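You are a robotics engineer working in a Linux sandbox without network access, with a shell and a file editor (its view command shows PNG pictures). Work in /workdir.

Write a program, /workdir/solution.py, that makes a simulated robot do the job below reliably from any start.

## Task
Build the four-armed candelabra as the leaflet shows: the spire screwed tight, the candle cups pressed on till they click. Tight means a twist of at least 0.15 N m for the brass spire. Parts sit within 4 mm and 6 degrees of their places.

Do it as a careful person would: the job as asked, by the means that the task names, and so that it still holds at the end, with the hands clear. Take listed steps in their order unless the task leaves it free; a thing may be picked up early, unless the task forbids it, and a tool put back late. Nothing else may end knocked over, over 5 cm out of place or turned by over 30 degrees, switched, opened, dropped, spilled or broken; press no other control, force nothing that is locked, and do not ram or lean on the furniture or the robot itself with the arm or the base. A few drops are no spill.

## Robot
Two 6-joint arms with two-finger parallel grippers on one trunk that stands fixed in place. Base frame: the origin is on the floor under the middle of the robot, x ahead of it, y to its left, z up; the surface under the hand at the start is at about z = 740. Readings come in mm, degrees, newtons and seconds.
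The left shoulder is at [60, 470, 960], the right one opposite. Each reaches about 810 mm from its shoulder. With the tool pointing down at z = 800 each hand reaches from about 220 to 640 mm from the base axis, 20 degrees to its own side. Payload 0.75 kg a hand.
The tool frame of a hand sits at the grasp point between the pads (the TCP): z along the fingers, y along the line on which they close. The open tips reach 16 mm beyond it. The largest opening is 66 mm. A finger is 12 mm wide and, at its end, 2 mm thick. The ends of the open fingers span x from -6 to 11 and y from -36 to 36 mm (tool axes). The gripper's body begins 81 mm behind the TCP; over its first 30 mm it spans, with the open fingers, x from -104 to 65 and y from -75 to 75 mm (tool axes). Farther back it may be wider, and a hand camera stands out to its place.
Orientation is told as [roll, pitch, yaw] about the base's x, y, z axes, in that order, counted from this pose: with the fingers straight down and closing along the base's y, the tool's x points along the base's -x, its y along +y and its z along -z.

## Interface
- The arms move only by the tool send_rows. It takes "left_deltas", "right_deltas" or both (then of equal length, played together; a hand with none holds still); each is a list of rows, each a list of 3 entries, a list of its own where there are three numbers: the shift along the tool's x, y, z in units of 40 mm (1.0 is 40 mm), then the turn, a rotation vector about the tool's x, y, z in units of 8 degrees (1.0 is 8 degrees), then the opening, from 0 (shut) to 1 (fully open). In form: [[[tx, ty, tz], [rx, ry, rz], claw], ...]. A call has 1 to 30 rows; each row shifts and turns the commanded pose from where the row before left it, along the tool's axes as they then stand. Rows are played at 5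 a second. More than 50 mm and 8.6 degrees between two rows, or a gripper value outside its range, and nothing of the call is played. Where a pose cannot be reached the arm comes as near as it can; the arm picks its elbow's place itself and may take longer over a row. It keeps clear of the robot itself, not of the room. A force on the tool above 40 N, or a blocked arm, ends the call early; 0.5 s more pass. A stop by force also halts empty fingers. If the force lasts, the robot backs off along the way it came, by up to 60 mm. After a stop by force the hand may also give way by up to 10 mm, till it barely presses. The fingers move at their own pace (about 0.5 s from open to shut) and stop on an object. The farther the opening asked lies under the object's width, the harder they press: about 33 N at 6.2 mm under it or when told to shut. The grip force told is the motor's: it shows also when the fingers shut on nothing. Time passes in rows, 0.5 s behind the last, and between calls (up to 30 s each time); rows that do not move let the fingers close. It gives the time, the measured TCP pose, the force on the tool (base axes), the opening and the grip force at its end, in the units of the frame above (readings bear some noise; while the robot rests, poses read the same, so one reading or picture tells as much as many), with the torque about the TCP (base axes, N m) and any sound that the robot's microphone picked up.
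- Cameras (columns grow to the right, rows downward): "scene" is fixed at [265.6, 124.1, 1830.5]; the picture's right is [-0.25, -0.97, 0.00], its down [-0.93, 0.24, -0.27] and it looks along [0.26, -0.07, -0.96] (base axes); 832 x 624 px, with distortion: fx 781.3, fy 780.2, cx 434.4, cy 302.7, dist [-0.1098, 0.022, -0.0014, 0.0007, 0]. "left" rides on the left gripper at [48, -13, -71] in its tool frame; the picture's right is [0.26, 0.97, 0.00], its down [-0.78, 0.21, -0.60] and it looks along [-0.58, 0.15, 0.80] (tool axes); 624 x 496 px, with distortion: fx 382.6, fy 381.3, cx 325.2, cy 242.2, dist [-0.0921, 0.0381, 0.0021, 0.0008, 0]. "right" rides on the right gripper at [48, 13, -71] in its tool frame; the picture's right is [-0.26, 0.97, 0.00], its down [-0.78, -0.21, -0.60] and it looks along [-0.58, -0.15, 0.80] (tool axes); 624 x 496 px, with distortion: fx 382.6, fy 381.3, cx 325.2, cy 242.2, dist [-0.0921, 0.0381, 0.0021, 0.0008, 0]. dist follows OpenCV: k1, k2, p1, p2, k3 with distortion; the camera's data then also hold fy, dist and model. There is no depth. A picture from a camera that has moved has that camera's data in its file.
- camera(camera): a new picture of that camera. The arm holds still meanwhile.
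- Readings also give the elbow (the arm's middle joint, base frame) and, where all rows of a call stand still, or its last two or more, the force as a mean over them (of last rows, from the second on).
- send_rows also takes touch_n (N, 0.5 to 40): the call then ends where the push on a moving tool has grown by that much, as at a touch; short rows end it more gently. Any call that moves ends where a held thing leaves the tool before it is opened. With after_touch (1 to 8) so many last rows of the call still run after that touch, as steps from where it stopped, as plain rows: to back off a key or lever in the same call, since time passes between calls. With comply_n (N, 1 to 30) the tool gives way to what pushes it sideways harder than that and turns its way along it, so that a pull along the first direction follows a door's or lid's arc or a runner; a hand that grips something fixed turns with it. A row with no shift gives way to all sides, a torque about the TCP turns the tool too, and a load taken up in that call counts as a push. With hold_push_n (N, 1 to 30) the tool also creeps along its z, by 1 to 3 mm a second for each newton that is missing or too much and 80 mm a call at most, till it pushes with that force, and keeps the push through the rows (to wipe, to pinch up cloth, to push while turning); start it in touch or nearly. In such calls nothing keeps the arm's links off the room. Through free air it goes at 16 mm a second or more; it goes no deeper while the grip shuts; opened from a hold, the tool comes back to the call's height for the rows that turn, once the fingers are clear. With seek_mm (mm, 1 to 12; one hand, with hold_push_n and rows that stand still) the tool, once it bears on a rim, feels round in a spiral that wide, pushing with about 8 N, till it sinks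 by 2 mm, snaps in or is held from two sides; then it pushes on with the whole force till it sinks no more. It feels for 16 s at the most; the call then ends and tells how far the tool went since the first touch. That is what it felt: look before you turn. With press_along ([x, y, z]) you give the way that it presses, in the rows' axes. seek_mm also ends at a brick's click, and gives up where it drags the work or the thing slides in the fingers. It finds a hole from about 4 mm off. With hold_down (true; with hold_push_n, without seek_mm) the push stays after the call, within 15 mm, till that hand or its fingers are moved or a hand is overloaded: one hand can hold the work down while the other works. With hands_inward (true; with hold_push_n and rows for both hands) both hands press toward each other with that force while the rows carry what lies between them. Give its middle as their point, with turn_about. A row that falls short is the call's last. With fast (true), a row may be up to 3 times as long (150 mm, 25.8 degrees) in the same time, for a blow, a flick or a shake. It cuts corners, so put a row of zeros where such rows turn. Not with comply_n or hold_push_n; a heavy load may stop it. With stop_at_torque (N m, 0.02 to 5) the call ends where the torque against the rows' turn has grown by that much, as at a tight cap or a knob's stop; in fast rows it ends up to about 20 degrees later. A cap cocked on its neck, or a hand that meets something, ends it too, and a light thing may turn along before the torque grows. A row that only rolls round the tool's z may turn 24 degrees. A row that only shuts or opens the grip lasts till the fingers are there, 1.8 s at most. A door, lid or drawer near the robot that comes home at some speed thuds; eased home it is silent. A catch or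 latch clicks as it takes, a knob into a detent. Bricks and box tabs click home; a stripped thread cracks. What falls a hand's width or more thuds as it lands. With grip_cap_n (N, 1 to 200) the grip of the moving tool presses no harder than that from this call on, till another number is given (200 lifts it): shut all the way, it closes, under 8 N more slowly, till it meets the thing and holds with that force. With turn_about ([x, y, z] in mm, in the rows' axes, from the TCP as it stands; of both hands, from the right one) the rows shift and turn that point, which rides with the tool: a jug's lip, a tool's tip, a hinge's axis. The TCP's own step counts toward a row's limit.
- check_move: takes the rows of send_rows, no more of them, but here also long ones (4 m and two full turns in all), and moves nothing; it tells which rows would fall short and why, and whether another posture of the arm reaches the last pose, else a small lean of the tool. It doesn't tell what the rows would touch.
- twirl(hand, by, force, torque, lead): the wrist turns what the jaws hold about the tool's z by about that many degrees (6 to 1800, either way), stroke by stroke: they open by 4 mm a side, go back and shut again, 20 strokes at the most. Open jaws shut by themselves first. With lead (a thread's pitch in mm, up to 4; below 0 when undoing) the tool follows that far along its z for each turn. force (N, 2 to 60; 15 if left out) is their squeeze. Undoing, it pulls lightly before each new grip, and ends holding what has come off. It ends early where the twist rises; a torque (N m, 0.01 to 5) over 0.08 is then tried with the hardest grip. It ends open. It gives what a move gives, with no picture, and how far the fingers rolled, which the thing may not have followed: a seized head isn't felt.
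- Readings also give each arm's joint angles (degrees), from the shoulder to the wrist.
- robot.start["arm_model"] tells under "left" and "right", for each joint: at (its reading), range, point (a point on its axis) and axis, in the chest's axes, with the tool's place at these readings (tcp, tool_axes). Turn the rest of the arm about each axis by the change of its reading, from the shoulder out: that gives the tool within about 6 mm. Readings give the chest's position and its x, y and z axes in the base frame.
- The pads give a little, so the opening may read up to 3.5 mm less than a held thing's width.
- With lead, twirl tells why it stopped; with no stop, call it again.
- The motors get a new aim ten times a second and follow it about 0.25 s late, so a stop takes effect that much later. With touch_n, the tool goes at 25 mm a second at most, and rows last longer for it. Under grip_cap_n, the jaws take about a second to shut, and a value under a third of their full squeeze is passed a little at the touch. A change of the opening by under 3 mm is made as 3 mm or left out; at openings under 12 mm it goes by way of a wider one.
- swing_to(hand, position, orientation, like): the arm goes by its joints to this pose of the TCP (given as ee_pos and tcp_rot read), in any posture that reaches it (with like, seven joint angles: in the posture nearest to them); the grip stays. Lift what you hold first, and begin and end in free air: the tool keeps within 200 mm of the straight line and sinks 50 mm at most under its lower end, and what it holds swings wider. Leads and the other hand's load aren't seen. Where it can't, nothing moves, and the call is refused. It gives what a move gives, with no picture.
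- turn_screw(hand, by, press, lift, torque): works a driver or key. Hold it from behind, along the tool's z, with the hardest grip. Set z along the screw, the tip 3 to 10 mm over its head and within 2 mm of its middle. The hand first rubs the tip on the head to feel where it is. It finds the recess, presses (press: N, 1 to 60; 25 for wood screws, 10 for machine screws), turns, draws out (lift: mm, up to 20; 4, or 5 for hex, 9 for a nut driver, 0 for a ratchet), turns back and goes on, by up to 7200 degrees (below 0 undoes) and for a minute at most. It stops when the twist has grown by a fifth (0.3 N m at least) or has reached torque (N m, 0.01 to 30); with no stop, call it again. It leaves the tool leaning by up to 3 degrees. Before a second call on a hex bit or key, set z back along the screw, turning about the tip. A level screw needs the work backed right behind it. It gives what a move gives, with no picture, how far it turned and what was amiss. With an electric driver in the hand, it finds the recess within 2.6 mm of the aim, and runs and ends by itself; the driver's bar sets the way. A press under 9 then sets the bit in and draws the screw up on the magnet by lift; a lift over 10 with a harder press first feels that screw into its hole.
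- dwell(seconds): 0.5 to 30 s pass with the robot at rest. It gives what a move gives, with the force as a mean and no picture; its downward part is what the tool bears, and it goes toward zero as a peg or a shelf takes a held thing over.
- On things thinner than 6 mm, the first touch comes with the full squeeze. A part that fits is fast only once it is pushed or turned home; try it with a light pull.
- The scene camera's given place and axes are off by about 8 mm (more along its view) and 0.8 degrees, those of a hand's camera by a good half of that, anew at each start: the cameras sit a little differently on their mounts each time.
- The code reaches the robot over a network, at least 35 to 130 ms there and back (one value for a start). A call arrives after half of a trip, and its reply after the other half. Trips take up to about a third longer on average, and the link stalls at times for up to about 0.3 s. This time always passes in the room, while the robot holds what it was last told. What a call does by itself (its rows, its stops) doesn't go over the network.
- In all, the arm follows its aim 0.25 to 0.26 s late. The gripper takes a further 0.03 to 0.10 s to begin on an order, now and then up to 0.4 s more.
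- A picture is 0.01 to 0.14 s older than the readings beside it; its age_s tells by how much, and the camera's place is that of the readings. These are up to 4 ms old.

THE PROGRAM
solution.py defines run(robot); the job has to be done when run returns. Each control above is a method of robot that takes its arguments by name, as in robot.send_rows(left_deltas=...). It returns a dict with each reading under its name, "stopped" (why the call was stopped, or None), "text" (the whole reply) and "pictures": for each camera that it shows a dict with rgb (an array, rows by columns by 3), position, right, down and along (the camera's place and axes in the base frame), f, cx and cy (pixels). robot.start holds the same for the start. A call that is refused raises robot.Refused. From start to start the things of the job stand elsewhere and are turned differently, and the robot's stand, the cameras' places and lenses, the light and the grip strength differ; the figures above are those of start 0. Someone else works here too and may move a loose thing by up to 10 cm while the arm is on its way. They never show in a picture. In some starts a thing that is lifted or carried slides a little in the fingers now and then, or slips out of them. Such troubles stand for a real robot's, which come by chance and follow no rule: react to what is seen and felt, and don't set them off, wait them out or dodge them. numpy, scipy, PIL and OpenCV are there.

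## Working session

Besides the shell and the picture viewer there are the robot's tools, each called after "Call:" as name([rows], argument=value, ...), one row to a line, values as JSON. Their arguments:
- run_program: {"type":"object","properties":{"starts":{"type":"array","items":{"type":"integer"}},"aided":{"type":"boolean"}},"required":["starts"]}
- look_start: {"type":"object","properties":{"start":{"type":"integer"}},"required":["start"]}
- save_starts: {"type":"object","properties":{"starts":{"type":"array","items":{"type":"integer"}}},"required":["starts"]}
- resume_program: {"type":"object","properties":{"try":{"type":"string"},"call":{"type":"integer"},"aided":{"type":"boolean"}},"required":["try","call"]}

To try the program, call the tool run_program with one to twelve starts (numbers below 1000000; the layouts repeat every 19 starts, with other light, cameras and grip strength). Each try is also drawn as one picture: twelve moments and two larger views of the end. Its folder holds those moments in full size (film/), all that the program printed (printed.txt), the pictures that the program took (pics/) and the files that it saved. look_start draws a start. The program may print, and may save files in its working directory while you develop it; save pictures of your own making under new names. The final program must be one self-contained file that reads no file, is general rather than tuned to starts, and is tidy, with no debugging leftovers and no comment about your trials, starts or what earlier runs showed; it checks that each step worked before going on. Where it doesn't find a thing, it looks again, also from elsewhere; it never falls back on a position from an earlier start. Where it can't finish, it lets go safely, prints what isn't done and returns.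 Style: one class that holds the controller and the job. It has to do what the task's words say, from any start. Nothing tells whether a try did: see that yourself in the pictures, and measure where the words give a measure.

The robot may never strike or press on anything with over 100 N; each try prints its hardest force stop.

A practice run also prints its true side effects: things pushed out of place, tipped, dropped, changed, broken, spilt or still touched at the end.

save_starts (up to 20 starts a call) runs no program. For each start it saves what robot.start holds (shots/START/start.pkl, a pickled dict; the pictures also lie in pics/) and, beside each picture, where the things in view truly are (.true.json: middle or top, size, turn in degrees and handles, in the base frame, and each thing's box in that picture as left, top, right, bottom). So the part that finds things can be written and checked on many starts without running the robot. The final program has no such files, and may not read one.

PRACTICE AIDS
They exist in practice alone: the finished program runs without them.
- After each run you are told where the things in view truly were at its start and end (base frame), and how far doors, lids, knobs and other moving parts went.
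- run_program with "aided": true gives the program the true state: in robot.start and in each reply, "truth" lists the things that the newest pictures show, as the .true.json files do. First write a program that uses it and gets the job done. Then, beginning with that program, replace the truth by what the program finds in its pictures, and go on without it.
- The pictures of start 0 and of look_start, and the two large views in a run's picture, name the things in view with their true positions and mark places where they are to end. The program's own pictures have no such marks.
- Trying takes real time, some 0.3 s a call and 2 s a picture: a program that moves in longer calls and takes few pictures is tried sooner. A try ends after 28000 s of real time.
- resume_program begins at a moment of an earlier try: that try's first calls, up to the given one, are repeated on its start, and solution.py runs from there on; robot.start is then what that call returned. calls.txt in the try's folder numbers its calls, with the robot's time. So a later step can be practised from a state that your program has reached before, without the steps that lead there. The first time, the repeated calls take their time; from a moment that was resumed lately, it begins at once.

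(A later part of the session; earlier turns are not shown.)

```bash
cd /workdir; ls; ls runs | tail -15; wc -l solution.py src/*.py
```

```text
__pycache__
dev
pics
runs
shots
solution.py
src
start0
surv
view
040_start202
040_start203
040_start204
040_start205
040_start206
041_start207
041_start208
041_start209
041_start210
041_start211
041_start212
041_start213
041_start214
041_start215
041_start216
  2399 solution.py
   155 src/a_kin.py
   107 src/b_cam.py
    96 src/c_shape.py
    42 src/c_sparts.py
   219 src/d_fit.py
   235 src/e_find.py
   200 src/f_room.py
   251 src/m_ctl.py
   317 src/n_plan.py
   773 src/o_job.py
     4 src/z_run.py
  4798 total
```

```bash
cd /workdir; awk -F'[][]' '$2>=380 && $2<=790' runs/041_start214/log.txt | cut -c1-220 | head -150
```

```text
[394] search 7 (0.75,) 4s missing {'spire': 1}
[427] search 15 (0.7,) 7s spire[698 193 750] missing {}
[427] take spire [698. 193. 750.] left tilt 42 at [-10.  -2.  19.] w 22.3 score -1.5 rest t=1041
[432]   refit spire [0.62, 0.62, 0.29] [-0.6 -0.2  2.6][ 0.1  0.3 -0.4] low 3.0
[434]   refit spire [0.5, 0.5, 0.62] [ 0.4  0.2 -1.3][0.6 1.5 0. ] low 0.9
[438]   gripped 22.6
[440]   held spire gap 22.6 moved 3.1 sup 0.27/104 max 0.33  [ 0.6  0.1 -2.2][-0.3 -3.4 -0.3]
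[440]   set down [470. -29. 762.] tool 52 lean 95
[442]   held spire gap 22.7 moved 3.7 sup 0.40/108 max 0.50 SWITCH 0.50/190 [ 2.  -0.7 -2.7][-1.8  1.4  2.4]
[444]   let go gap 22.7
[447] take spire [472. -32. 762.] left tilt 45 at [-7.  0. 10.] w 21.7 score -2.0 rest t=1123
[452]   refit spire [0.34, 0.81, 1.12] [-5.  -3.8  3.3][ 0.  -0.3 -3.2] low 3.0
[455]   refit spire [0.69, 0.68, 0.61] [ 0.6 -0.4 -0.8][-0.8  0.1  0.5] low 2.5
[459]   gripped 22.6
[461]   held spire gap 22.6 moved 2.6 sup 0.55/174 max 0.55  [2.  0.1 0.1][-0.4  1.1  0.8]
[461]   set down [ 321. -275.  749.] tool 24 lean 95
[464]   held spire gap 22.6 moved 1.1 sup 0.36/177 max 0.39  [-0.2  0.1 -0.1][ 0.3 -1.1 -0.3]
[466]   let go gap 22.6
[469] take spire [ 321. -275.  749.] right tilt 34 at [-6.  0. 34.] w 17.5 score 0.9 rest t=1198
[474]   refit spire [0.73, 0.73, 0.85] [-0.5  0.6  2.9][-1.6 -0.9 -0. ] low 2.2
[476]   refit spire [0.65, 0.65, 0.52] [-0.1 -0.1  0.1][-0.3 -0.2 -0. ] low 2.2
[480]   gripped 22.7
[482]   held spire gap 22.7 moved 5.1 sup 0.29/101 max 0.39 SWITCH 0.39/102 [ 2.7  0.7 -4. ][-3.5 -0.9  3.9]
[482]   set down [470.   0. 750.] tool 41 lean 0
[485]   held spire gap 22.7 moved 1.2 sup 0.52/100 max 0.52  [ 0.6  0.1 -0.4][0.2 1.3 0. ]
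[487]   let go gap 22.7
[490] take spire [473.   5. 750.] left tilt 39 at [ 3.  2. 35.] w 17.5 score 0.8 rest t=1269
[495]   refit spire [0.69, 0.68, 1.05] [-2.6  0.3  3.4][0.  0.8 0. ] low 3.5
[498]   refit spire [0.64, 0.63, 0.66] [0.  0.2 0. ][0.5 0.  0. ] low 3.4
[501]   gripped 18.4
[503]   held spire gap 18.4 moved 5.3 sup 0.32/82 max 0.40 SWITCH 0.40/150 [ 3.5 -0.6 -3.3][ 0.3  1.5 -1.2]
[503]   set down [290. 140. 738.] tool 29 lean 0
[505]   held spire gap 18.4 moved 1.0 sup 0.36/148 max 0.36  [ 0.4 -0.1 -0.5][-0.5 -0.8 -0.4]
[507]   let go gap 18.6
[510] take spire [290. 139. 738.] left tilt 1 at [ 0.  0. 20.] w 22.2 score 1.2 seat t=1334
[515]   refit spire [0.5, 0.5, 0.78] [-0.3  1.6  3.5][-0.6 -0.2  0. ] low 3.4
[517]   refit spire [0.48, 0.48, 0.82] [ 0.1 -0.1 -0. ][-0.1 -0.2  0. ] low 3.4
[520]   gripped 22.7
[522]   held spire gap 22.7 moved 3.9 sup 0.26/104 max 0.26  [ 1.3 -0.1 -0.3][-1.9 -2.5 -0. ]
[527]   held spire gap 22.7 moved 4.1 sup 0.40/165 max 0.41  [-0.9  0.1  1.3][ 0.5  3.3 -0.1]
[527]   work sup 0.28 0.26 0.17 0.27 0.26 n 506  [-0.1 -0.7  0.2][ 0.1 -0.  -0.1] slack [-1.2 -1.3  0.9]
[527]   sight seat 0.30/350 [-0.1 -0.   0.8][-0.1  0.2 -0. ] held 0.34/265 [ 0.2  0.  -0.1][ 0.   0.2 -0. ] at [-1.1  1.1  8.3]
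[530]   held spire gap 22.7 moved 1.0 sup 0.35/150 max 0.39  [ 0. -0.  0.][-0.1 -1.1  0. ]
[530]   work sup 0.23 0.23 0.15 0.23 0.23 n 579  [ 0.1 -0.2  0.9][-0. -0.  0.] slack [-1.  -0.8  2.2]
[530]   sight seat 0.29/326 [0.1 0.5 1. ][0.2 0.1 0. ] held 0.33/256 [ 0.5 -0.2 -0.9][-0.1 -1.7  0.2] at [-1.3 -0.2  8.1]
[530]   CROSS [ 0.1 -0.4  0.1] angle 59 dist [222.2 171.6]
[532]   held spire gap 22.7 moved 0.4 sup 0.37/153 max 0.39  [-0.2 -0.1  0.2][0.1 0.2 0.1]
[532]   work sup 0.25 0.22 0.15 0.23 0.23 n 575  [-0.1  0.3 -1. ][0. 0. 0.] slack [-1.2 -0.1  0.7]
[532]   sight seat 0.28/329 [0.3 0.5 1.8][ 0.1  0.  -0. ] held 0.33/256 [ 0.3 -0.  -0.3][-0.  -0.2  0. ] at [-1.5 -0.1  8.1]
[535]   held spire gap 22.7 moved 1.0 sup 0.38/150 max 0.40  [-0.3  0.   0.4][ 0.1  0.7 -0. ]
[535]   work sup 0.25 0.23 0.15 0.23 0.23 n 578  [ 0.   0.  -0.3][0. 0. 0.] slack [-1.2 -0.2  0.4]
[535]   sight seat 0.30/320 [0.3 0.6 1.8][0.2 0.1 0. ] held 0.33/255 [ 0.2  0.  -0.2][-0.1 -0.4 -0. ] at [ 0.3 -0.4  4.7]
[538]   held spire gap 22.7 moved 0.7 sup 0.39/153 max 0.39  [-0.1 -0.   0. ][-0.2 -0.8  0. ]
[538]   work sup 0.27 0.24 0.15 0.24 0.23 n 556  [-0.2  0.2 -0.1][ 0.  -0.   0.1] slack [-1.4 -0.1  0.3]
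[538]   sight seat 0.29/287 [0.3 0.5 1. ][0. 0. 0.] held 0.34/261 [ 0.4 -0.1 -0.8][-0.1 -1.1  0.1] at [-0.9 -0.8 -3.5]
[538]   ENTERED
[539]   slide 12 [-0.9 -0.8  8.5] [-0.6 -1.4  8.3]
[541]   held spire gap 22.7 moved 1.0 sup 0.39/159 max 0.41  [-0.4 -0.1  0.8][-0.4 -0.5  0. ]
[541]   HOME [-0.6 -0.8  7.7]
[548]   work sup 0.26 0.24 0.13 0.23 0.24 n 341  [-0.1  0.5 -0.4][0.1 0.  0.1] slack
[558]   work sup 0.22 0.21 0.13 0.20 0.22 n 340  [ 0.1 -0.5 -0. ][-0.   0.1 -0.2] slack
[570]   work sup 0.22 0.23 0.13 0.22 0.22 n 328  [0.2 0.2 0. ][-0.   0.1 -0.1] slack
[579]   work sup 0.22 0.22 0.12 0.15 0.23 n 328  [-0.4  0.1 -0. ][-0.  -0.2 -0.1] slack
[591]   work sup 0.22 0.22 0.14 0.14 0.23 n 340  [-0.3 -0.3  0.1][ 0.   0.1 -0. ] slack
[602]   work sup 0.23 0.21 0.13 0.22 0.21 n 325  [ 0.2  0.1 -0.1][ 0.  -0.1 -0. ] slack
[613]   work sup 0.23 0.22 0.13 0.16 0.22 n 336  [-0.1 -0.1  0.3][-0.  -0.1  0.1] slack
[619]    STOP send_rows stopped in row 7 (left hand): the torque grew by the amount asked; the commanded pose is now the measured one
[624]   work sup 0.22 0.22 0.14 0.14 0.22 n 341  [ 0.1  0.4 -0.3][ 0.   0.  -0.1] slack
[636]   work sup 0.20 0.21 0.14 0.21 0.21 n 332  [ 0.1 -0.2 -0. ][-0.1  0.1 -0. ] slack
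[649]   work sup 0.23 0.23 0.14 0.14 0.23 n 337  [0.4 0.1 0.2][ 0.1 -0.1 -0.1] slack
[663]   work sup 0.21 0.21 0.13 0.14 0.21 n 333  [-0.4 -0.3  0.1][-0.1  0.2 -0.1] slack
[676]   work sup 0.21 0.20 0.12 0.14 0.20 n 330  [ 0.2 -0.1 -0.2][ 0. -0. -0.] slack
[682]    STOP send_rows stopped in row 3 (left hand): the torque grew by the amount asked; the commanded pose is now the measured one
[687]   work sup 0.23 0.23 0.13 0.14 0.23 n 341  [-0.1  0.1  0. ][ 0.  -0.2 -0. ] slack
[700]   work sup 0.21 0.21 0.12 0.15 0.21 n 331  [-0.1 -0.2  0.1][-0.   0.1 -0.1] slack
[711]   work sup 0.21 0.22 0.12 0.21 0.19 n 335  [-0.   0.1  0. ][ 0.   0.1 -0.1] slack
[717]    STOP send_rows stopped in row 4 (left hand): the torque grew by the amount asked; the commanded pose is now the measured one
[722]   work sup 0.23 0.21 0.14 0.15 0.22 n 337  [ 0.3  0.2 -0.2][ 0.1 -0.1  0. ] slack
[735]   work sup 0.21 0.20 0.14 0.15 0.20 n 333  [-0.2  0.  -0. ][-0.1  0.2 -0. ] slack
[746]   work sup 0.23 0.22 0.13 0.14 0.21 n 330  [0.1 0.1 0. ][-0.  -0.  -0.1] slack
[758]   work sup 0.24 0.22 0.12 0.14 0.22 n 339  [0.1 0.  0. ][ 0.  -0.1  0. ] slack
[770]   twists -0.14 -0.09 -0.13 -0.12 -0.11 -0.09 -0.12 -0.09 0.22 0.21 0.22 0.27 -0.15 0.25 0.36 0.26 0.25 -0.13 0.28 0.28 0.21 0.13 -0.14 0.12 0.22 0.08 0.27 -0.13 -0.09 0.33 0.31 0.25 0.22 -0.11 0.27 0.22 0.13 0.2 -0
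[770] GIVE UP spire
[772]   work sup 0.26 0.26 0.18 0.18 0.19 n 254  [ 0.  -0.1 -0.2][0.  0.1 0. ] slack [0. 0. 0.]
[772]   SEATED spire 7.3 sup 0.32/228 fill 0.94 [ 0.3 -1.4  7.3][1.1 0.1 0. ]
[775]   work sup 0.26 0.26 0.16 0.25 0.26 n 428  [ 0.1 -0.4  0.2][-0.  -0.  -0.3] slack [0. 0. 0.] [-1.  -1.   0.1]
[775]   SEATED spire 0.5 sup 0.26/428 fill 0.96 [0.7 0.5 0.5][-0.2 -0.4 -0. ]
[775] STOCK 2
```

```bash
cd /workdir; cat src/o_job.py
```

```text
    # ------------------------------------------------------------ going and looking

    def moved(self, hand, stopped):
        """Makes sure that a move has ended freely, with the load still in the hand."""
        arm = self.arms[hand]
        if arm.held and self.gap(hand) < 0.6 * arm.width - 2:
            part, arm.held, arm.load = arm.held, None, 0.0
            part.pose = rested(part.kind, self.tool(hand) @ arm.grip, self.tray)
            self.forget(part)
            if self.gap(hand) > 2:
                self.back_off(hand)
            raise RuntimeError(f"the {part.kind} has slipped out")
        if stopped:
            self.doubt = EVERYTHING
            raise RuntimeError(f"the {hand} arm was stopped: {stopped}")

    def forget(self, part, doubt=SOMETHING):
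        """Notes that a part has to be looked for, and with it whatever sat on it."""
        part.sure, part.failures, self.doubt = False, part.failures + 1, max(self.doubt, doubt)
        if part is self.pending:
            self.pending, self.built = None, self.built[:-1]
            for rider in self.built[1:]:
                rider.sure = any(norm(seat[:2, 3] - rider.pose[:2, 3]) < 15 for seat in self.seats(rider.kind))
            self.built = [p for p in self.built if p.sure]

    def lose(self, part, how):
        self.forget(part)
        raise RuntimeError(f"the {part.kind} {how}")

    def go(self, hand, goal):
        """Takes the arm to a posture if there is a free way; tells whether there was."""
        path = self.route(hand, goal) if np.isfinite(goal).all() else None
        if path is not None:
            self.moved(hand, self.sweep(hand, path))
        return path is not None

    def park(self, hand):
        return np.abs(self.joints(hand) - PARK).max() < 0.1 or self.go(hand, PARK)

    def travel(self, hand, tool):
        """Takes the tool to a pose, with the other arm out of the way."""
        self.park(OTHER[hand])
        if not self.go(hand, inverse(hand, tool)):
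            raise RuntimeError(f"the {hand} arm has no free way")

    def look(self, hand, points, eyes=(), **wishes):
        """A view of the points from another side than from these eyes; an empty list if none can be had."""
        for q in self.viewpoints(hand, points, eyes, **wishes):
            if self.go(hand, q):
                return [self.snap(hand)]
        return []

    def eye(self, hand, tool):
        return (tool @ self.mount(hand))[:3, 3]

    def survey(self):
        """Pictures of the whole table from all cameras."""
        views = []
        for hand in HANDS:
            self.park(OTHER[hand])
            for q in SURVEY[spare_room(self.room(), hand, SURVEY, OPEN, COARSE_PROBES) > 14]:
                views += [self.snap(hand)] if self.go(hand, q) else []
            self.park(hand)
        return [self.snap("scene")] + views

    def look_around(self, place):
        """Pictures of a place on the table from all sides that can be reached."""
        views, points = [], place + lattice([-40, 0, 40], [-40, 0, 40], [10])
        for hand in HANDS:
            self.park(OTHER[hand])
            for _ in range(3):
                views += self.look(hand, points, [v.pose[:3, 3] for v in views], ranges=(270, 340), heights=(35, 50, 65, 80))
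            self.park(hand)
        return [self.snap("scene")] + views

    # ------------------------------------------------------------ knowing where things are

    def missing(self):
        return {kind: count - sum(p.kind == kind and p.sure for p in self.parts) for kind, count in COUNT.items()}

    def metal(self, views, low=TABLE_LOW, high=TABLE_HIGH):
        """The volume of metal that the views show, without the leaflet's print."""
        volume = metal_volume(views, low, high)
        cells = np.argwhere(volume)
        x, y, z = carry(invert(self.leaflet), low + cells * CELL).T
        volume[tuple(cells[(x > 0.57 * z - 4) & (np.abs(y) < 230) | (over_floor(self.tray, low + cells * CELL) < -1)].T)] = 0
        return volume

    def search_seats(self, views):
        """Looks whether a lost part of the kind that is due has ended on its seat, or hangs askew on the seat's mouth."""
        for part in [p for p in self.parts if not p.sure and p.hand and p.kind in SEATS and p.kind == self.due()]:
            slide, cover, ways = SEATS[part.kind][2], cover_of(self.standing()), turn(2, np.arange(6) * np.pi / 3)
            guesses = [*shift(0, 0, np.arange(PROUD.get(part.kind, 0), slide, 8)),
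                       *shift(0, 0, slide - 3) @ ways @ turn(0, rad(32)) @ invert(ways)]
            for seat in [] if self.pending else self.open_seats(part.kind):
                seen = max((judge(part.kind, seat @ guess, views, cover, self.tray, (5, 3, 2)) for guess in guesses),
                           key=lambda p: p.merit)
                if seen.merit > SEAT_MERIT + 0.02 * part.failures and norm(seen.pose[:2, 3] - seat[:2, 3]) < 7:
                    part.pose, part.sure = seen.pose, True
                    self.await_check(part, invert(self.built[0].pose) @ nearest_like(part.kind, seat, seen.pose))
                    break

    def search(self, views, least=LEAST_MERIT, low=TABLE_LOW, high=TABLE_HIGH):
        """Looks for the parts whose places are not known. Returns the place of most of the metal that is left over."""
        self.search_seats(views)
        volume, known = self.metal(views, low, high), self.standing()
        for found in find_parts(views, self.missing(), volume, low, known, self.tray, least):
            missed = [p for p in self.parts if p.kind == found.kind and not p.sure]
            if missed:
                part = min(missed, key=lambda p: norm(p.pose[:3, 3] - found.pose[:3, 3]))
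                part.pose, part.sure = found.pose, True
            else:
                self.parts.append(SimpleNamespace(kind=found.kind, pose=found.pose, sure=True, failures=0, hand=None,
                                                  fast=found.kind not in PROUD))
        rest = ndimage.uniform_filter(np.abs(volume).sum(2), 15)
        return np.r_[low[:2] + CELL * np.array(np.unravel_index(rest.argmax(), rest.shape)), TABLE]

    def search_near(self, place, least):
        reach = np.array([140, 140, 200])
        self.search(self.look_around(place), least, np.maximum(TABLE_LOW, place - reach), np.minimum(TABLE_HIGH, place + reach))

    def search_all(self, views):
        """Searches the whole table, and looks more closely wherever metal is left over while a part is missing."""
        for least in (0.7, 0.62, LEAST_MERIT):
            place = self.search(views, least)
            if not any(self.missing().values()):
                break
            views += self.look_around(place)
        else:
            self.search(views)

    def place_tray(self, views):
        self.tray = find_tray(views)
        self.furniture, self.rack.pose = furniture(self.tray, self.leaflet), self.tray @ RACK_PLACE

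    def take_stock(self):
        """Finds lost parts near where they were; failing that, checks everything against new views of the table."""
        for part in [p for p in self.parts if not p.sure] * (self.doubt == SOMETHING):
            seats = self.open_seats(part.kind) if part.kind in SEATS else []
            mouths = [s[:3, 3] + SEATS[part.kind][2] * UP for s in seats if norm(s[:2, 3] - part.pose[:2, 3]) < 40]
            for place in [np.r_[part.pose[:2, 3], TABLE]] + mouths:
                if not part.sure:
                    self.search_near(place, 0.75)
        if self.doubt == EVERYTHING or not all(p.sure for p in self.parts):
            views = self.survey()
            self.place_tray(views)
            if self.built:
                self.find_work(views)
            for part in self.loose():
                seen = judge(part.kind, part.pose, views, cover_of(self.standing(part)), self.tray, (5, 3, 2))
                part.pose, part.sure = seen.pose, seen.merit > 0.7
            self.search_all(views)
        self.parts, self.doubt = [p for p in self.parts if p.sure], NOTHING

    def refit(self, part, views):
        """Fits a loose part to new views; returns by how many mm it was off. It counts as lost if they don't show it."""
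        cover, before = cover_of(self.standing(part)), part.pose
        fits = [judge(part.kind, before, views, cover, self.tray, spans, 220) for spans in ((3, 2, 1.5), (9, 7, 5, 3, 2, 1.5))]
        best = max(fits, key=lambda p: p.merit)
        best = max([best] + [judge(part.kind, pose, views, cover, self.tray, (3, 2, 1.5), 220) for pose in look_alikes(best)[1:]],
                   key=lambda p: p.merit * (1.03 if p is best else 1))
        if min(best.merit, judge(part.kind, best.pose, views[-1:], cover, self.tray, (1.5,), 400).merit) < LEAST_MERIT / 2:
            self.lose(part, "is not where it was")
        part.pose = nearest_like(part.kind, best.pose, before)
        return norm(carry(part.pose, SHAPES[part.kind].inner) - carry(before, SHAPES[part.kind].inner)).max()

    def follow_work(self, views, parts, others=()):
        """Fits upright parts that hang together to new views; returns the views as the fit has placed their cameras."""
        shape, pose = joint_shape(parts), facing(self.tray[:3, 2], parts[0].pose[:3, 0], parts[0].pose[:3, 3])
        guesses = [(0, 0.02, (3, 2, 2), 1.1), (0, 0.02, (9, 6, 3, 2), 1.0)]
        guesses += [(yaw, 0.1, (6, 4, 3, 2), 0.92) for yaw in rad([-20, -10, 10]) if any(p.kind == "hub" for p in parts)]
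        fits = [(fit([belief(shape, pose @ turn(2, yaw), (4, 4, 1.5, 0.004, 0.004, spin), pose), *map(copy, others)], views, spans,
                     cover_of([]), [0.2] + [1.5] * (len(views) - 1), 400), credit) for yaw, spin, spans, credit in guesses]
        work, _ = max(fits, key=lambda pair: pair[0].support * pair[1])
        if work.support < LEAST_SUPPORT:
            self.doubt = EVERYTHING
            raise RuntimeError(f"the {parts[0].kind} is not where it was")
        move_together(parts, work.pose)
        return work.views

    def find_work(self, views):
        """Finds the candelabra in views of the whole table, wherever it has been moved."""
        foot, shape = self.built[0].pose, joint_shape(self.built)
        places = [p[:2, 3] - foot[:2, 3] for p in propose("foot", self.metal(views), TABLE_LOW, 1)]
        guesses = [foot] + [shift(*place, 0) @ foot @ turn(2, yaw) for place in places for yaw in rad(np.arange(0, 360, 15))]
        fits = [fit([belief(shape, pose, (6, 6, 1.5, 0.004, 0.004, 0.1), pose)], best_views(views, shape, pose, 6), (10, 6, 3, 2),
                    cover_of([])) for pose in guesses]
        move_together(self.built, max(fits, key=lambda b: b.support * (1.25 if b is fits[0] else 1)).pose)

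    def held_belief(self, hand, slip=np.zeros(6)):
        """Where the held part is; it can slide along the pads and turn, most easily about the line on which they close."""
        arm, pads = self.arms[hand], shift(PAD_MIDDLE, 0, 8)
        pivot = self.tool(hand) @ pads
        return belief(SHAPES[arm.held.kind], pivot @ nudged(np.eye(4), slip) @ invert(pads) @ arm.grip, GRIP_SPREAD, pivot)

    def regard(self, hand, views):
        """Finds how the held part sits in the fingers, where it may have slid or swung; returns by how many mm."""
        arm, cover, before = self.arms[hand], cover_of(self.standing()), self.arms[hand].grip
        slips = [np.zeros(6), *self.chance.normal(size=(20, 6)) * GRIP_SPREAD * ([2.5, 1, 2.5, 1, 3.5, 1] if arm.firm else [3, 3, 3, 7, 4, 7])]
        fits = [fit([self.held_belief(hand, slip)], views, (7, 5, 3, 2, 1.5), cover, [0.2] + [1.5] * (len(views) - 1)) for slip in slips]
        best = max(fits, key=lambda b: b.support * min(1, b.count / (fits[0].count + 1)) * (1.25 if b is fits[0] else 1))
        arm.held.pose = best.pose
        arm.grip, points = invert(self.tool(hand)) @ best.pose, best.shape.inner
        return norm(carry(nearest_like(arm.held.kind, arm.grip, before), points) - carry(before, points)).max()

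    def inspect(self, hand):
        """Looks how the held part sits, from the side too if it seems to have moved far; returns by how many mm."""
        arm, views = self.arms[hand], [self.snap(hand)]
        before, slip = arm.grip, self.regard(hand, views)
        if slip > 6:
            views += self.look(OTHER[hand], carry(arm.held.pose, SHAPES[arm.held.kind].inner), [views[0].pose[:3, 3]])
            arm.grip = before
            slip = self.regard(hand, views)
            self.park(OTHER[hand])
        return slip

    def check_slip(self, hand, slip):
        if slip > 6:
            raise RuntimeError(f"the {self.arms[hand].held.kind} has shifted in the fingers")

    # ------------------------------------------------------------ taking and setting down

    def grip(self, hand, opening):
        arm = self.arms[hand]
        arm.opening = opening
        return self.play(hand, self.rows_to(hand, [arm.command] * 4))

    def take(self, part, move, plan):
        """Looks at a part, planning anew if it lies otherwise than thought, and grips it. Returns the hand."""
        views, shape = [], SHAPES[part.kind]
        for _ in range(4):
            hand, hover = move.hand, part.pose @ move.grasp @ shift(0, 0, -HOVER)
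            self.park(OTHER[hand])
            views = views or self.look(hand, carry(part.pose, shape.inner), [self.eye(hand, hover)])
            self.travel(hand, hover)
            views.append(self.snap(hand))
            if self.refit(part, views) < 2.5:
                break
            move = plan()
            if not move:
                raise RuntimeError(f"the {part.kind} cannot be taken as it lies")
        else:
            self.lose(part, "does not lie still")
        self.close_on(part, move)
        return hand

    def close_on(self, part, move):
        """Moves in on a part from just before it, and grips it as planned."""
        hand, arm, tool = move.hand, self.arms[move.hand], part.pose @ move.grasp
        arm.grip, arm.firm, arm.opening, arm.release = invert(move.grasp), move.firm, move.opening, move.opening
        self.moved(hand, self.glide(hand, tool @ shift(0, 0, -24)))
        self.settle(hand, tool @ shift(0, 0, -24), 1.5, 1)
        self.moved(hand, self.glide(hand, tool, 6, free=False))
        self.grip(hand, 0)
        if not (0.7 if arm.firm else 0.5) * move.width - 1 < self.gap(hand) < move.width + 3.5:
            self.grip(hand, arm.release)
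            self.glide(hand, tool @ shift(0, 0, -HOVER))
            self.lose(part, "was missed by the fingers")
        arm.held, arm.load, arm.width, part.hand = part, MASS[part.kind], min(move.width, self.gap(hand) + 3), hand

    def draw(self, hand, way, pace):
        """Draws the held part along this way. Where it jams, it is put back and let go."""
        part, start = self.arms[hand].held, self.tool(hand)
        self.moved(hand, self.glide(hand, shift(*way) @ start, pace, free=False))
        if (self.tool(hand) - start)[:3, 3] @ unit(way) < norm(way) - 14:
< truncated lines 266-508 >
..., friction, snug, firm = self.arms[hand], [], False, 0
        height, spire = np.clip(self.height_over(hand, goal)[2], 0, THREAD), arm.held
        spire.pose, arm.held, arm.load = goal @ shift(0, 0, height), None, 0.0
        try:
            self.park(OTHER[hand])
            for stroke in range(24):
                start, twists = SIDE[hand] * arm.q[5], []
                for step in range(1, 5) if snug else ():
                    self.roll(hand, start + rad(3.5) * step)
                    twists.append(self.twist(hand) - np.mean(friction))
                snug = np.mean(twists[1:]) > TIGHT / 2 if snug else bool(self.roll(hand, STROKE, 11, stop_at_torque=0.12))
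                firm += bool(twists) and np.sort(twists)[-2] > TIGHT + 0.02
                height = max(0, height - (SIDE[hand] * arm.q[5] - start) / (2 * np.pi) * PITCH)
                self.relax(hand)
                self.grip(hand, SPIRE_OPENING)
                if firm == 3:
                    break
                self.moved(hand, self.roll(hand, rad(7) * (stroke % 3) - STROKE))
                friction.append(-self.twist(hand))
                self.anchor(hand)
                spire.pose = self.seats("spire")[0] @ shift(0, 0, height)
                self.follow_work([self.snap(hand)], self.built)
                tool = nearest_like("spire", spire.pose @ shift(0, 0, 19.5 - height) @ turn(0, np.pi), self.tool(hand))
                self.settle(hand, tool @ shift(-2 * snug, 0, 0), 0.7)
                self.relax(hand)
                self.grip(hand, 0)
                if self.gap(hand) < 14:
                    break
        finally:
            spire.fast = firm > 0
            self.grip(hand, SPIRE_OPENING)
            self.glide(hand, self.tool(hand) @ shift(0, 0, -HOVER - 12), 7, free=False)

    def await_check(self, part, seat):
        """Counts a part as built in at this pose on the foot, till a look tells whether it is home."""
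        self.pending, part.seat, part.tries = part, seat, 0
        self.built.append(part)

    def release(self, hand, goal):
        return self.screw(hand, goal) if self.arms[hand].held.kind == "spire" else self.let_go(hand)

    def install(self, hand, goal, slide):
        seat = invert(self.built[0].pose) @ goal
        goal = self.put_on(hand, goal, slide, self.built)
        self.await_check(self.arms[hand].held, seat)
        self.release(hand, goal)

    def measure_seat(self, part, views):
        """Fits the part that was put on last. Returns how far over its seat it is, which is infinite if it isn't there."""
        shape, hosts, spread = SHAPES[part.kind], self.built[:-1], (1.5, 1.5, 4, 0.04, 0.04, 0.04)
        views = self.follow_work(views, hosts, [belief(shape, part.pose, spread)])
        home = hosts[0].pose @ part.seat
        guesses = [part.pose, home, facing(home[:3, 2], part.pose[:3, 0], home[:3, 3])]
        seen = max((fit([belief(shape, pose, spread)], views, (6, 4, 3, 2), cover_of(hosts), budget=300) for pose in guesses),
                   key=lambda b: b.support)
        there = seen.support > LEAST_SUPPORT and filled(shape, seen.pose, seen.views, cover_of(hosts), PAINT[part.kind]) > 0.5
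        part.pose = seen.pose
        return abs((invert(home) @ seen.pose)[2, 3]) if there else np.inf

    def rework(self, part, goal):
        """Takes hold of a part on its seat again, by the grasp that is best there, and drives it home."""
        move = self.plan_move(part, goal[None], 10, regrasp=False)
        if move:
            self.travel(move.hand, part.pose @ move.grasp @ shift(0, 0, -HOVER))
            self.close_on(part, move)
            try:
                self.drive_home(move.hand, nearest_like(part.kind, goal, part.pose), SEATS[part.kind][2])
            finally:
                if self.arms[move.hand].held:
                    self.release(move.hand, goal)

    def secure(self, part):
        """Sees whether the part that was put on last is home and fast. If not, takes hold of it again to make it so."""
        hand, points = part.hand, carry(part.pose, SHAPES[part.kind].inner)
        away = norm(points - self.tool(hand)[:3, 3]).min() > 2 * HOVER
        views = (away and self.look(hand, points) or [self.snap(hand)]) + [self.snap(OTHER[hand])]
        off, allowed = self.measure_seat(part, views), 4.0 if part.kind == "spire" else 2.5
        if off > allowed:
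            views += self.look(OTHER[hand], points, [v.pose[:3, 3] for v in views], heights=(8, 20, 35))
            off = self.measure_seat(part, views)
        clicked, goal = part.kind == "cup" and part.fast, self.built[0].pose @ part.seat
        if off == np.inf and not clicked:
            self.lose(part, "has not stayed on its seat")
        part.fast |= part.kind == "cup" and part.tries > 0 and off < allowed
        if not (clicked or part.fast and off < allowed or part.tries == 3):
            part.tries += 1
            return self.rework(part, goal)
        self.faults += [f"the {part.kind} sits {off:.0f} mm off its seat"] * int(off > 4 and not clicked)
        seat = nearest_like(part.kind, min(self.seats(part.kind), key=lambda s: norm(s[:3, 3] - goal[:3, 3])), part.pose)
        spin = step_between(seat, part.pose)[3:] * dict(arm=[1, 1, 1], hub=[0, 0, 1]).get(part.kind, 0)
        part.pose, self.pending = nudged(seat, np.r_[0, 0, 0, spin]), None

    # ------------------------------------------------------------ the steps

    def loose(self, *kinds):
        """The parts, of these kinds or of any, that are yet to be built in and whose places are known."""
        return [p for p in self.standing(self.rack, *self.built) if p.sure and p.kind in (kinds or COUNT)]

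    def seats(self, kind):
        host, seats, _ = SEATS[kind]
        return [p.pose @ seat for p in self.built if p.kind == host for seat in seats]

    def open_seats(self, kind):
        """The seats that wait for a part of this kind, the farthest from the side where such parts lie first."""
        seats = [s for s in self.seats(kind) if all(p.kind != kind or norm(p.pose[:2, 3] - s[:2, 3]) > 15 for p in self.built)]
        return sorted(seats, key=lambda seat: -remoteness(kind, seat))

    def covered(self, part):
        """Whether another part lies on this one."""
        others = [shape_obstacle(SHAPES[p.kind], p.pose) for p in self.loose() if p is not part]
        rising = carry(shift(0, 0, np.arange(8, LIFT, 3)) @ part.pose, SHAPES[part.kind].cloud[:, :3])
        return np.sum(distances(others, rising).min(0) < 1) > 12

    def dislodge(self, part):
        """Takes up a part by whatever grasp there is, or brings it into better reach; tells whether there was a way to."""
        def plan():
            ways = [rough for rough in (False, True) if self.plan_take(part, self.room(part), rough)]
            return next(filter(None, (self.plan_aside(part, rough) for rough in ways)), None)

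        move, far, awkward = plan(), is_far(part), not self.plan_take(part, self.furniture)
        if awkward and (not move or far and part.failures % 3 < 2) and self.push_nearer(part):
            return True
        if awkward and far and (not move or part.failures > 2) and self.rake_nearer(part):
            return True
        part.failures += 1
        if move:
            self.lift(self.take(part, move, plan))
        return bool(move)

    def free_up(self, parts):
        """Dislodges one of these parts, or else a neighbour."""
        def apart(a, b):
            return distance_to_shape(SHAPES[a.kind], a.pose, carry(b.pose, SHAPES[b.kind].cloud[:, :3])).min()

        near = [p for p in self.loose(*SEATS) if any(p is not q and apart(p, q) < FAR for q in parts)]
        movable = [p for p in parts if p.kind != "foot"] + near
        if not any(self.dislodge(p) for p in sorted(movable, key=lambda p: 2 * self.covered(p) + p.failures // 3)):
            self.doubt, self.patience = EVERYTHING, self.patience - PATIENCE // 4
            raise RuntimeError(f"no {parts[0].kind} can be taken")

    def clear_site(self):
        """Takes up a part that lies by the foot, before more is built over it; tells whether it did."""
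        def apart(part):
            return norm(carry(part.pose, SHAPES[part.kind].inner)[:, :2] - self.built[0].pose[:2, 3]).min()

        return any(self.dislodge(p) for p in self.loose() if p.failures < 6 and apart(p) < UNDER_ARMS)

    def gather(self):
        """Brings a cup or pan that no grasp reaches nearer, while there is still a scroll arm to rake with; tells whether it did."""
        stranded = [p for p in self.loose("pan", "cup") if self.due() == "arm" and is_far(p) and p.failures < 3
                    and not any(self.plan_take(p, self.furniture, rough) for rough in (False, True))]
        return any(self.push_nearer(part) or self.rake_nearer(part) for part in stranded)

    def stand_foot(self):
        """Clears a way for the foot, which is too heavy to lift, and slides it to the site."""
        foot = self.loose("foot")[0]
        way, blockers = np.linspace(foot.pose[:2, 3], self.site[:2, 3], 12), []
        for part in self.loose(*SEATS):
            apart = norm(carry(part.pose, SHAPES[part.kind].cloud[:, :3])[:, None, :2] - way).min(0)
            blockers += [part] * int(part.failures < 3 and (apart[-1] < 105 or apart.min() < min(68, apart[0] - 3)))
        move = None if blockers else self.plan_drag(foot, self.site)
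        if not move:
            return self.free_up(blockers or [foot])
        hand = self.take(foot, move, lambda: self.plan_drag(foot, self.site))
        arm = self.arms[hand]
        goal = nearest_like("foot", self.site, foot.pose) @ invert(arm.grip)
        try:
            self.moved(hand, self.glide(hand, goal, 6, free=False))
            behind = step_between(self.tool(hand), goal) * [1, 1, 0, 0, 0, 0]
            self.moved(hand, self.glide(hand, nudged(goal, np.clip(behind, -30, 30)), 6, free=False))
        finally:
            if arm.held:
                self.let_go(hand)
        views = [self.snap(hand)]
        views += self.look(OTHER[hand], carry(foot.pose, SHAPES["foot"].inner), [views[0].pose[:3, 3]], ranges=(250, 300))
        seen = fit([belief(SHAPES["foot"], foot.pose, (8, 8, 5, 0.1, 0.1, 0.02), foot.pose)], views, (14, 9, 5, 3, 2),
                   cover_of(self.standing(foot)), [0.2] + [1.5] * (len(views) - 1), 400)
        if seen.support < LEAST_SUPPORT:
            self.lose(foot, "is not where it was left")
        foot.pose, foot.failures = seen.pose, foot.failures + 1
        off = step_between(nearest_like("foot", self.site, foot.pose), foot.pose)
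        if norm(off[3:5]) < rad(3) and (norm(off[:2]) < 18 and abs(off[5]) < rad(15) or foot.failures > 3):
            foot.pose = facing(self.site[:3, 2], foot.pose[:3, 0], foot.pose[:3, 3])
            self.built.append(foot)

    def fetch(self, kind, rise):
        """Takes up a part of this kind for the next seat: one that is easy to bring there, and harder to bring elsewhere."""
        parts, seats = [p for p in self.loose(kind) if not self.covered(p)], self.open_seats(kind)
        for least, seat in product((-12, -26), seats):
            best, move, part = -np.inf, None, None
            for regrasp in (False, True):
                for candidate in parts:
                    bonus = remoteness(kind, candidate.pose) / 70
                    better = self.plan_move(candidate, seat[None], rise, max(best - bonus, least), regrasp)
                    best, move, part = (better.score + bonus, better, candidate) if better else (best, move, part)
            if move:
                return self.lift(self.take(part, move, lambda: self.plan_move(part, seat[None], rise)))
        return self.free_up(self.loose(kind))

    def deliver(self, hand, slide):
        """Brings the held part to a seat, or to a place where it can be taken better."""
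        part = self.arms[hand].held
        for seat in self.open_seats(part.kind):
            move = self.plan_move(part, seat[None], slide + 12)
            if move:
                return self.set_down(hand, move.end) if move.goal is None else self.install(hand, move.end, slide)
        return self.put_aside(hand)

    def advance(self):
        """Does the next thing that brings the job nearer to its end."""
        hand, kind = next((hand for hand in HANDS if self.arms[hand].held), None), self.due()
        if self.site is None:
            self.get_ready()
        elif hand and (self.doubt or self.arms[hand].held.kind != kind):
            self.put_aside(hand)
        elif hand:
            self.deliver(hand, SEATS[kind][2])
        elif self.doubt:
            self.take_stock()
        elif self.pending:
            self.secure(self.pending)
        elif not self.loose(kind):
            self.doubt, self.patience = EVERYTHING, self.patience - PATIENCE // 3
        elif kind == "foot":
            self.stand_foot()
        elif not (self.clear_site() or self.gather()):
            self.fetch(kind, SEATS[kind][2] + 12)

    def get_ready(self):
        """Calibrates the robot and finds the tray, the leaflet and the parts."""
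        for hand in HANDS:
            self.moved(hand, self.sweep(hand, [PARK]))
        views = self.survey()
        self.leaflet, self.rack = find_leaflet(self.calibrate(views)), SimpleNamespace(kind="rack", sure=True)
        self.place_tray(views)
        place = (self.tray @ shift(-TRAY_HALF[0] - 88, 10 - self.tray[1, 3], 0))[:3, 3]
        self.parts, self.site = [self.rack], facing(self.tray[:3, 2], np.array([1.0, 0, 0]), place)
        self.search_all(views)

    def to_do(self):
        """How many parts of each kind are yet to be built in, in the leaflet's order."""
        left = {kind: count - sum(p.kind == kind and p is not self.pending for p in self.built) for kind, count in COUNT.items()}
        return {kind: count for kind, count in left.items() if count}

    def due(self):
        return next(iter(self.to_do()), None)

    def attempt(self, step, *arguments):
        """Runs one step, and tells what went wrong in it."""
        try:
            step(*arguments)
        except Exception as trouble:
            print(f"Setback: {trouble}")

    def build(self):
        """Does the whole job, and tells what is left undone if it cannot."""
        while self.due() and self.patience > 0:
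            before = self.to_do()
            self.attempt(self.advance)
            self.patience = self.patience - 1 if self.to_do() == before else PATIENCE
        for hand in HANDS:
            for _ in range(3):
                self.attempt(self.put_aside if self.arms[hand].held else self.park, hand)
        self.faults += [f"{count} x {kind} not built in" for kind, count in self.to_do().items()]
        self.faults += [f"the {p.kind} is not fast" for p in self.built if not p.fast]
        print("Not done: " + "; ".join(self.faults) if self.faults else "The candelabra is built.")
```

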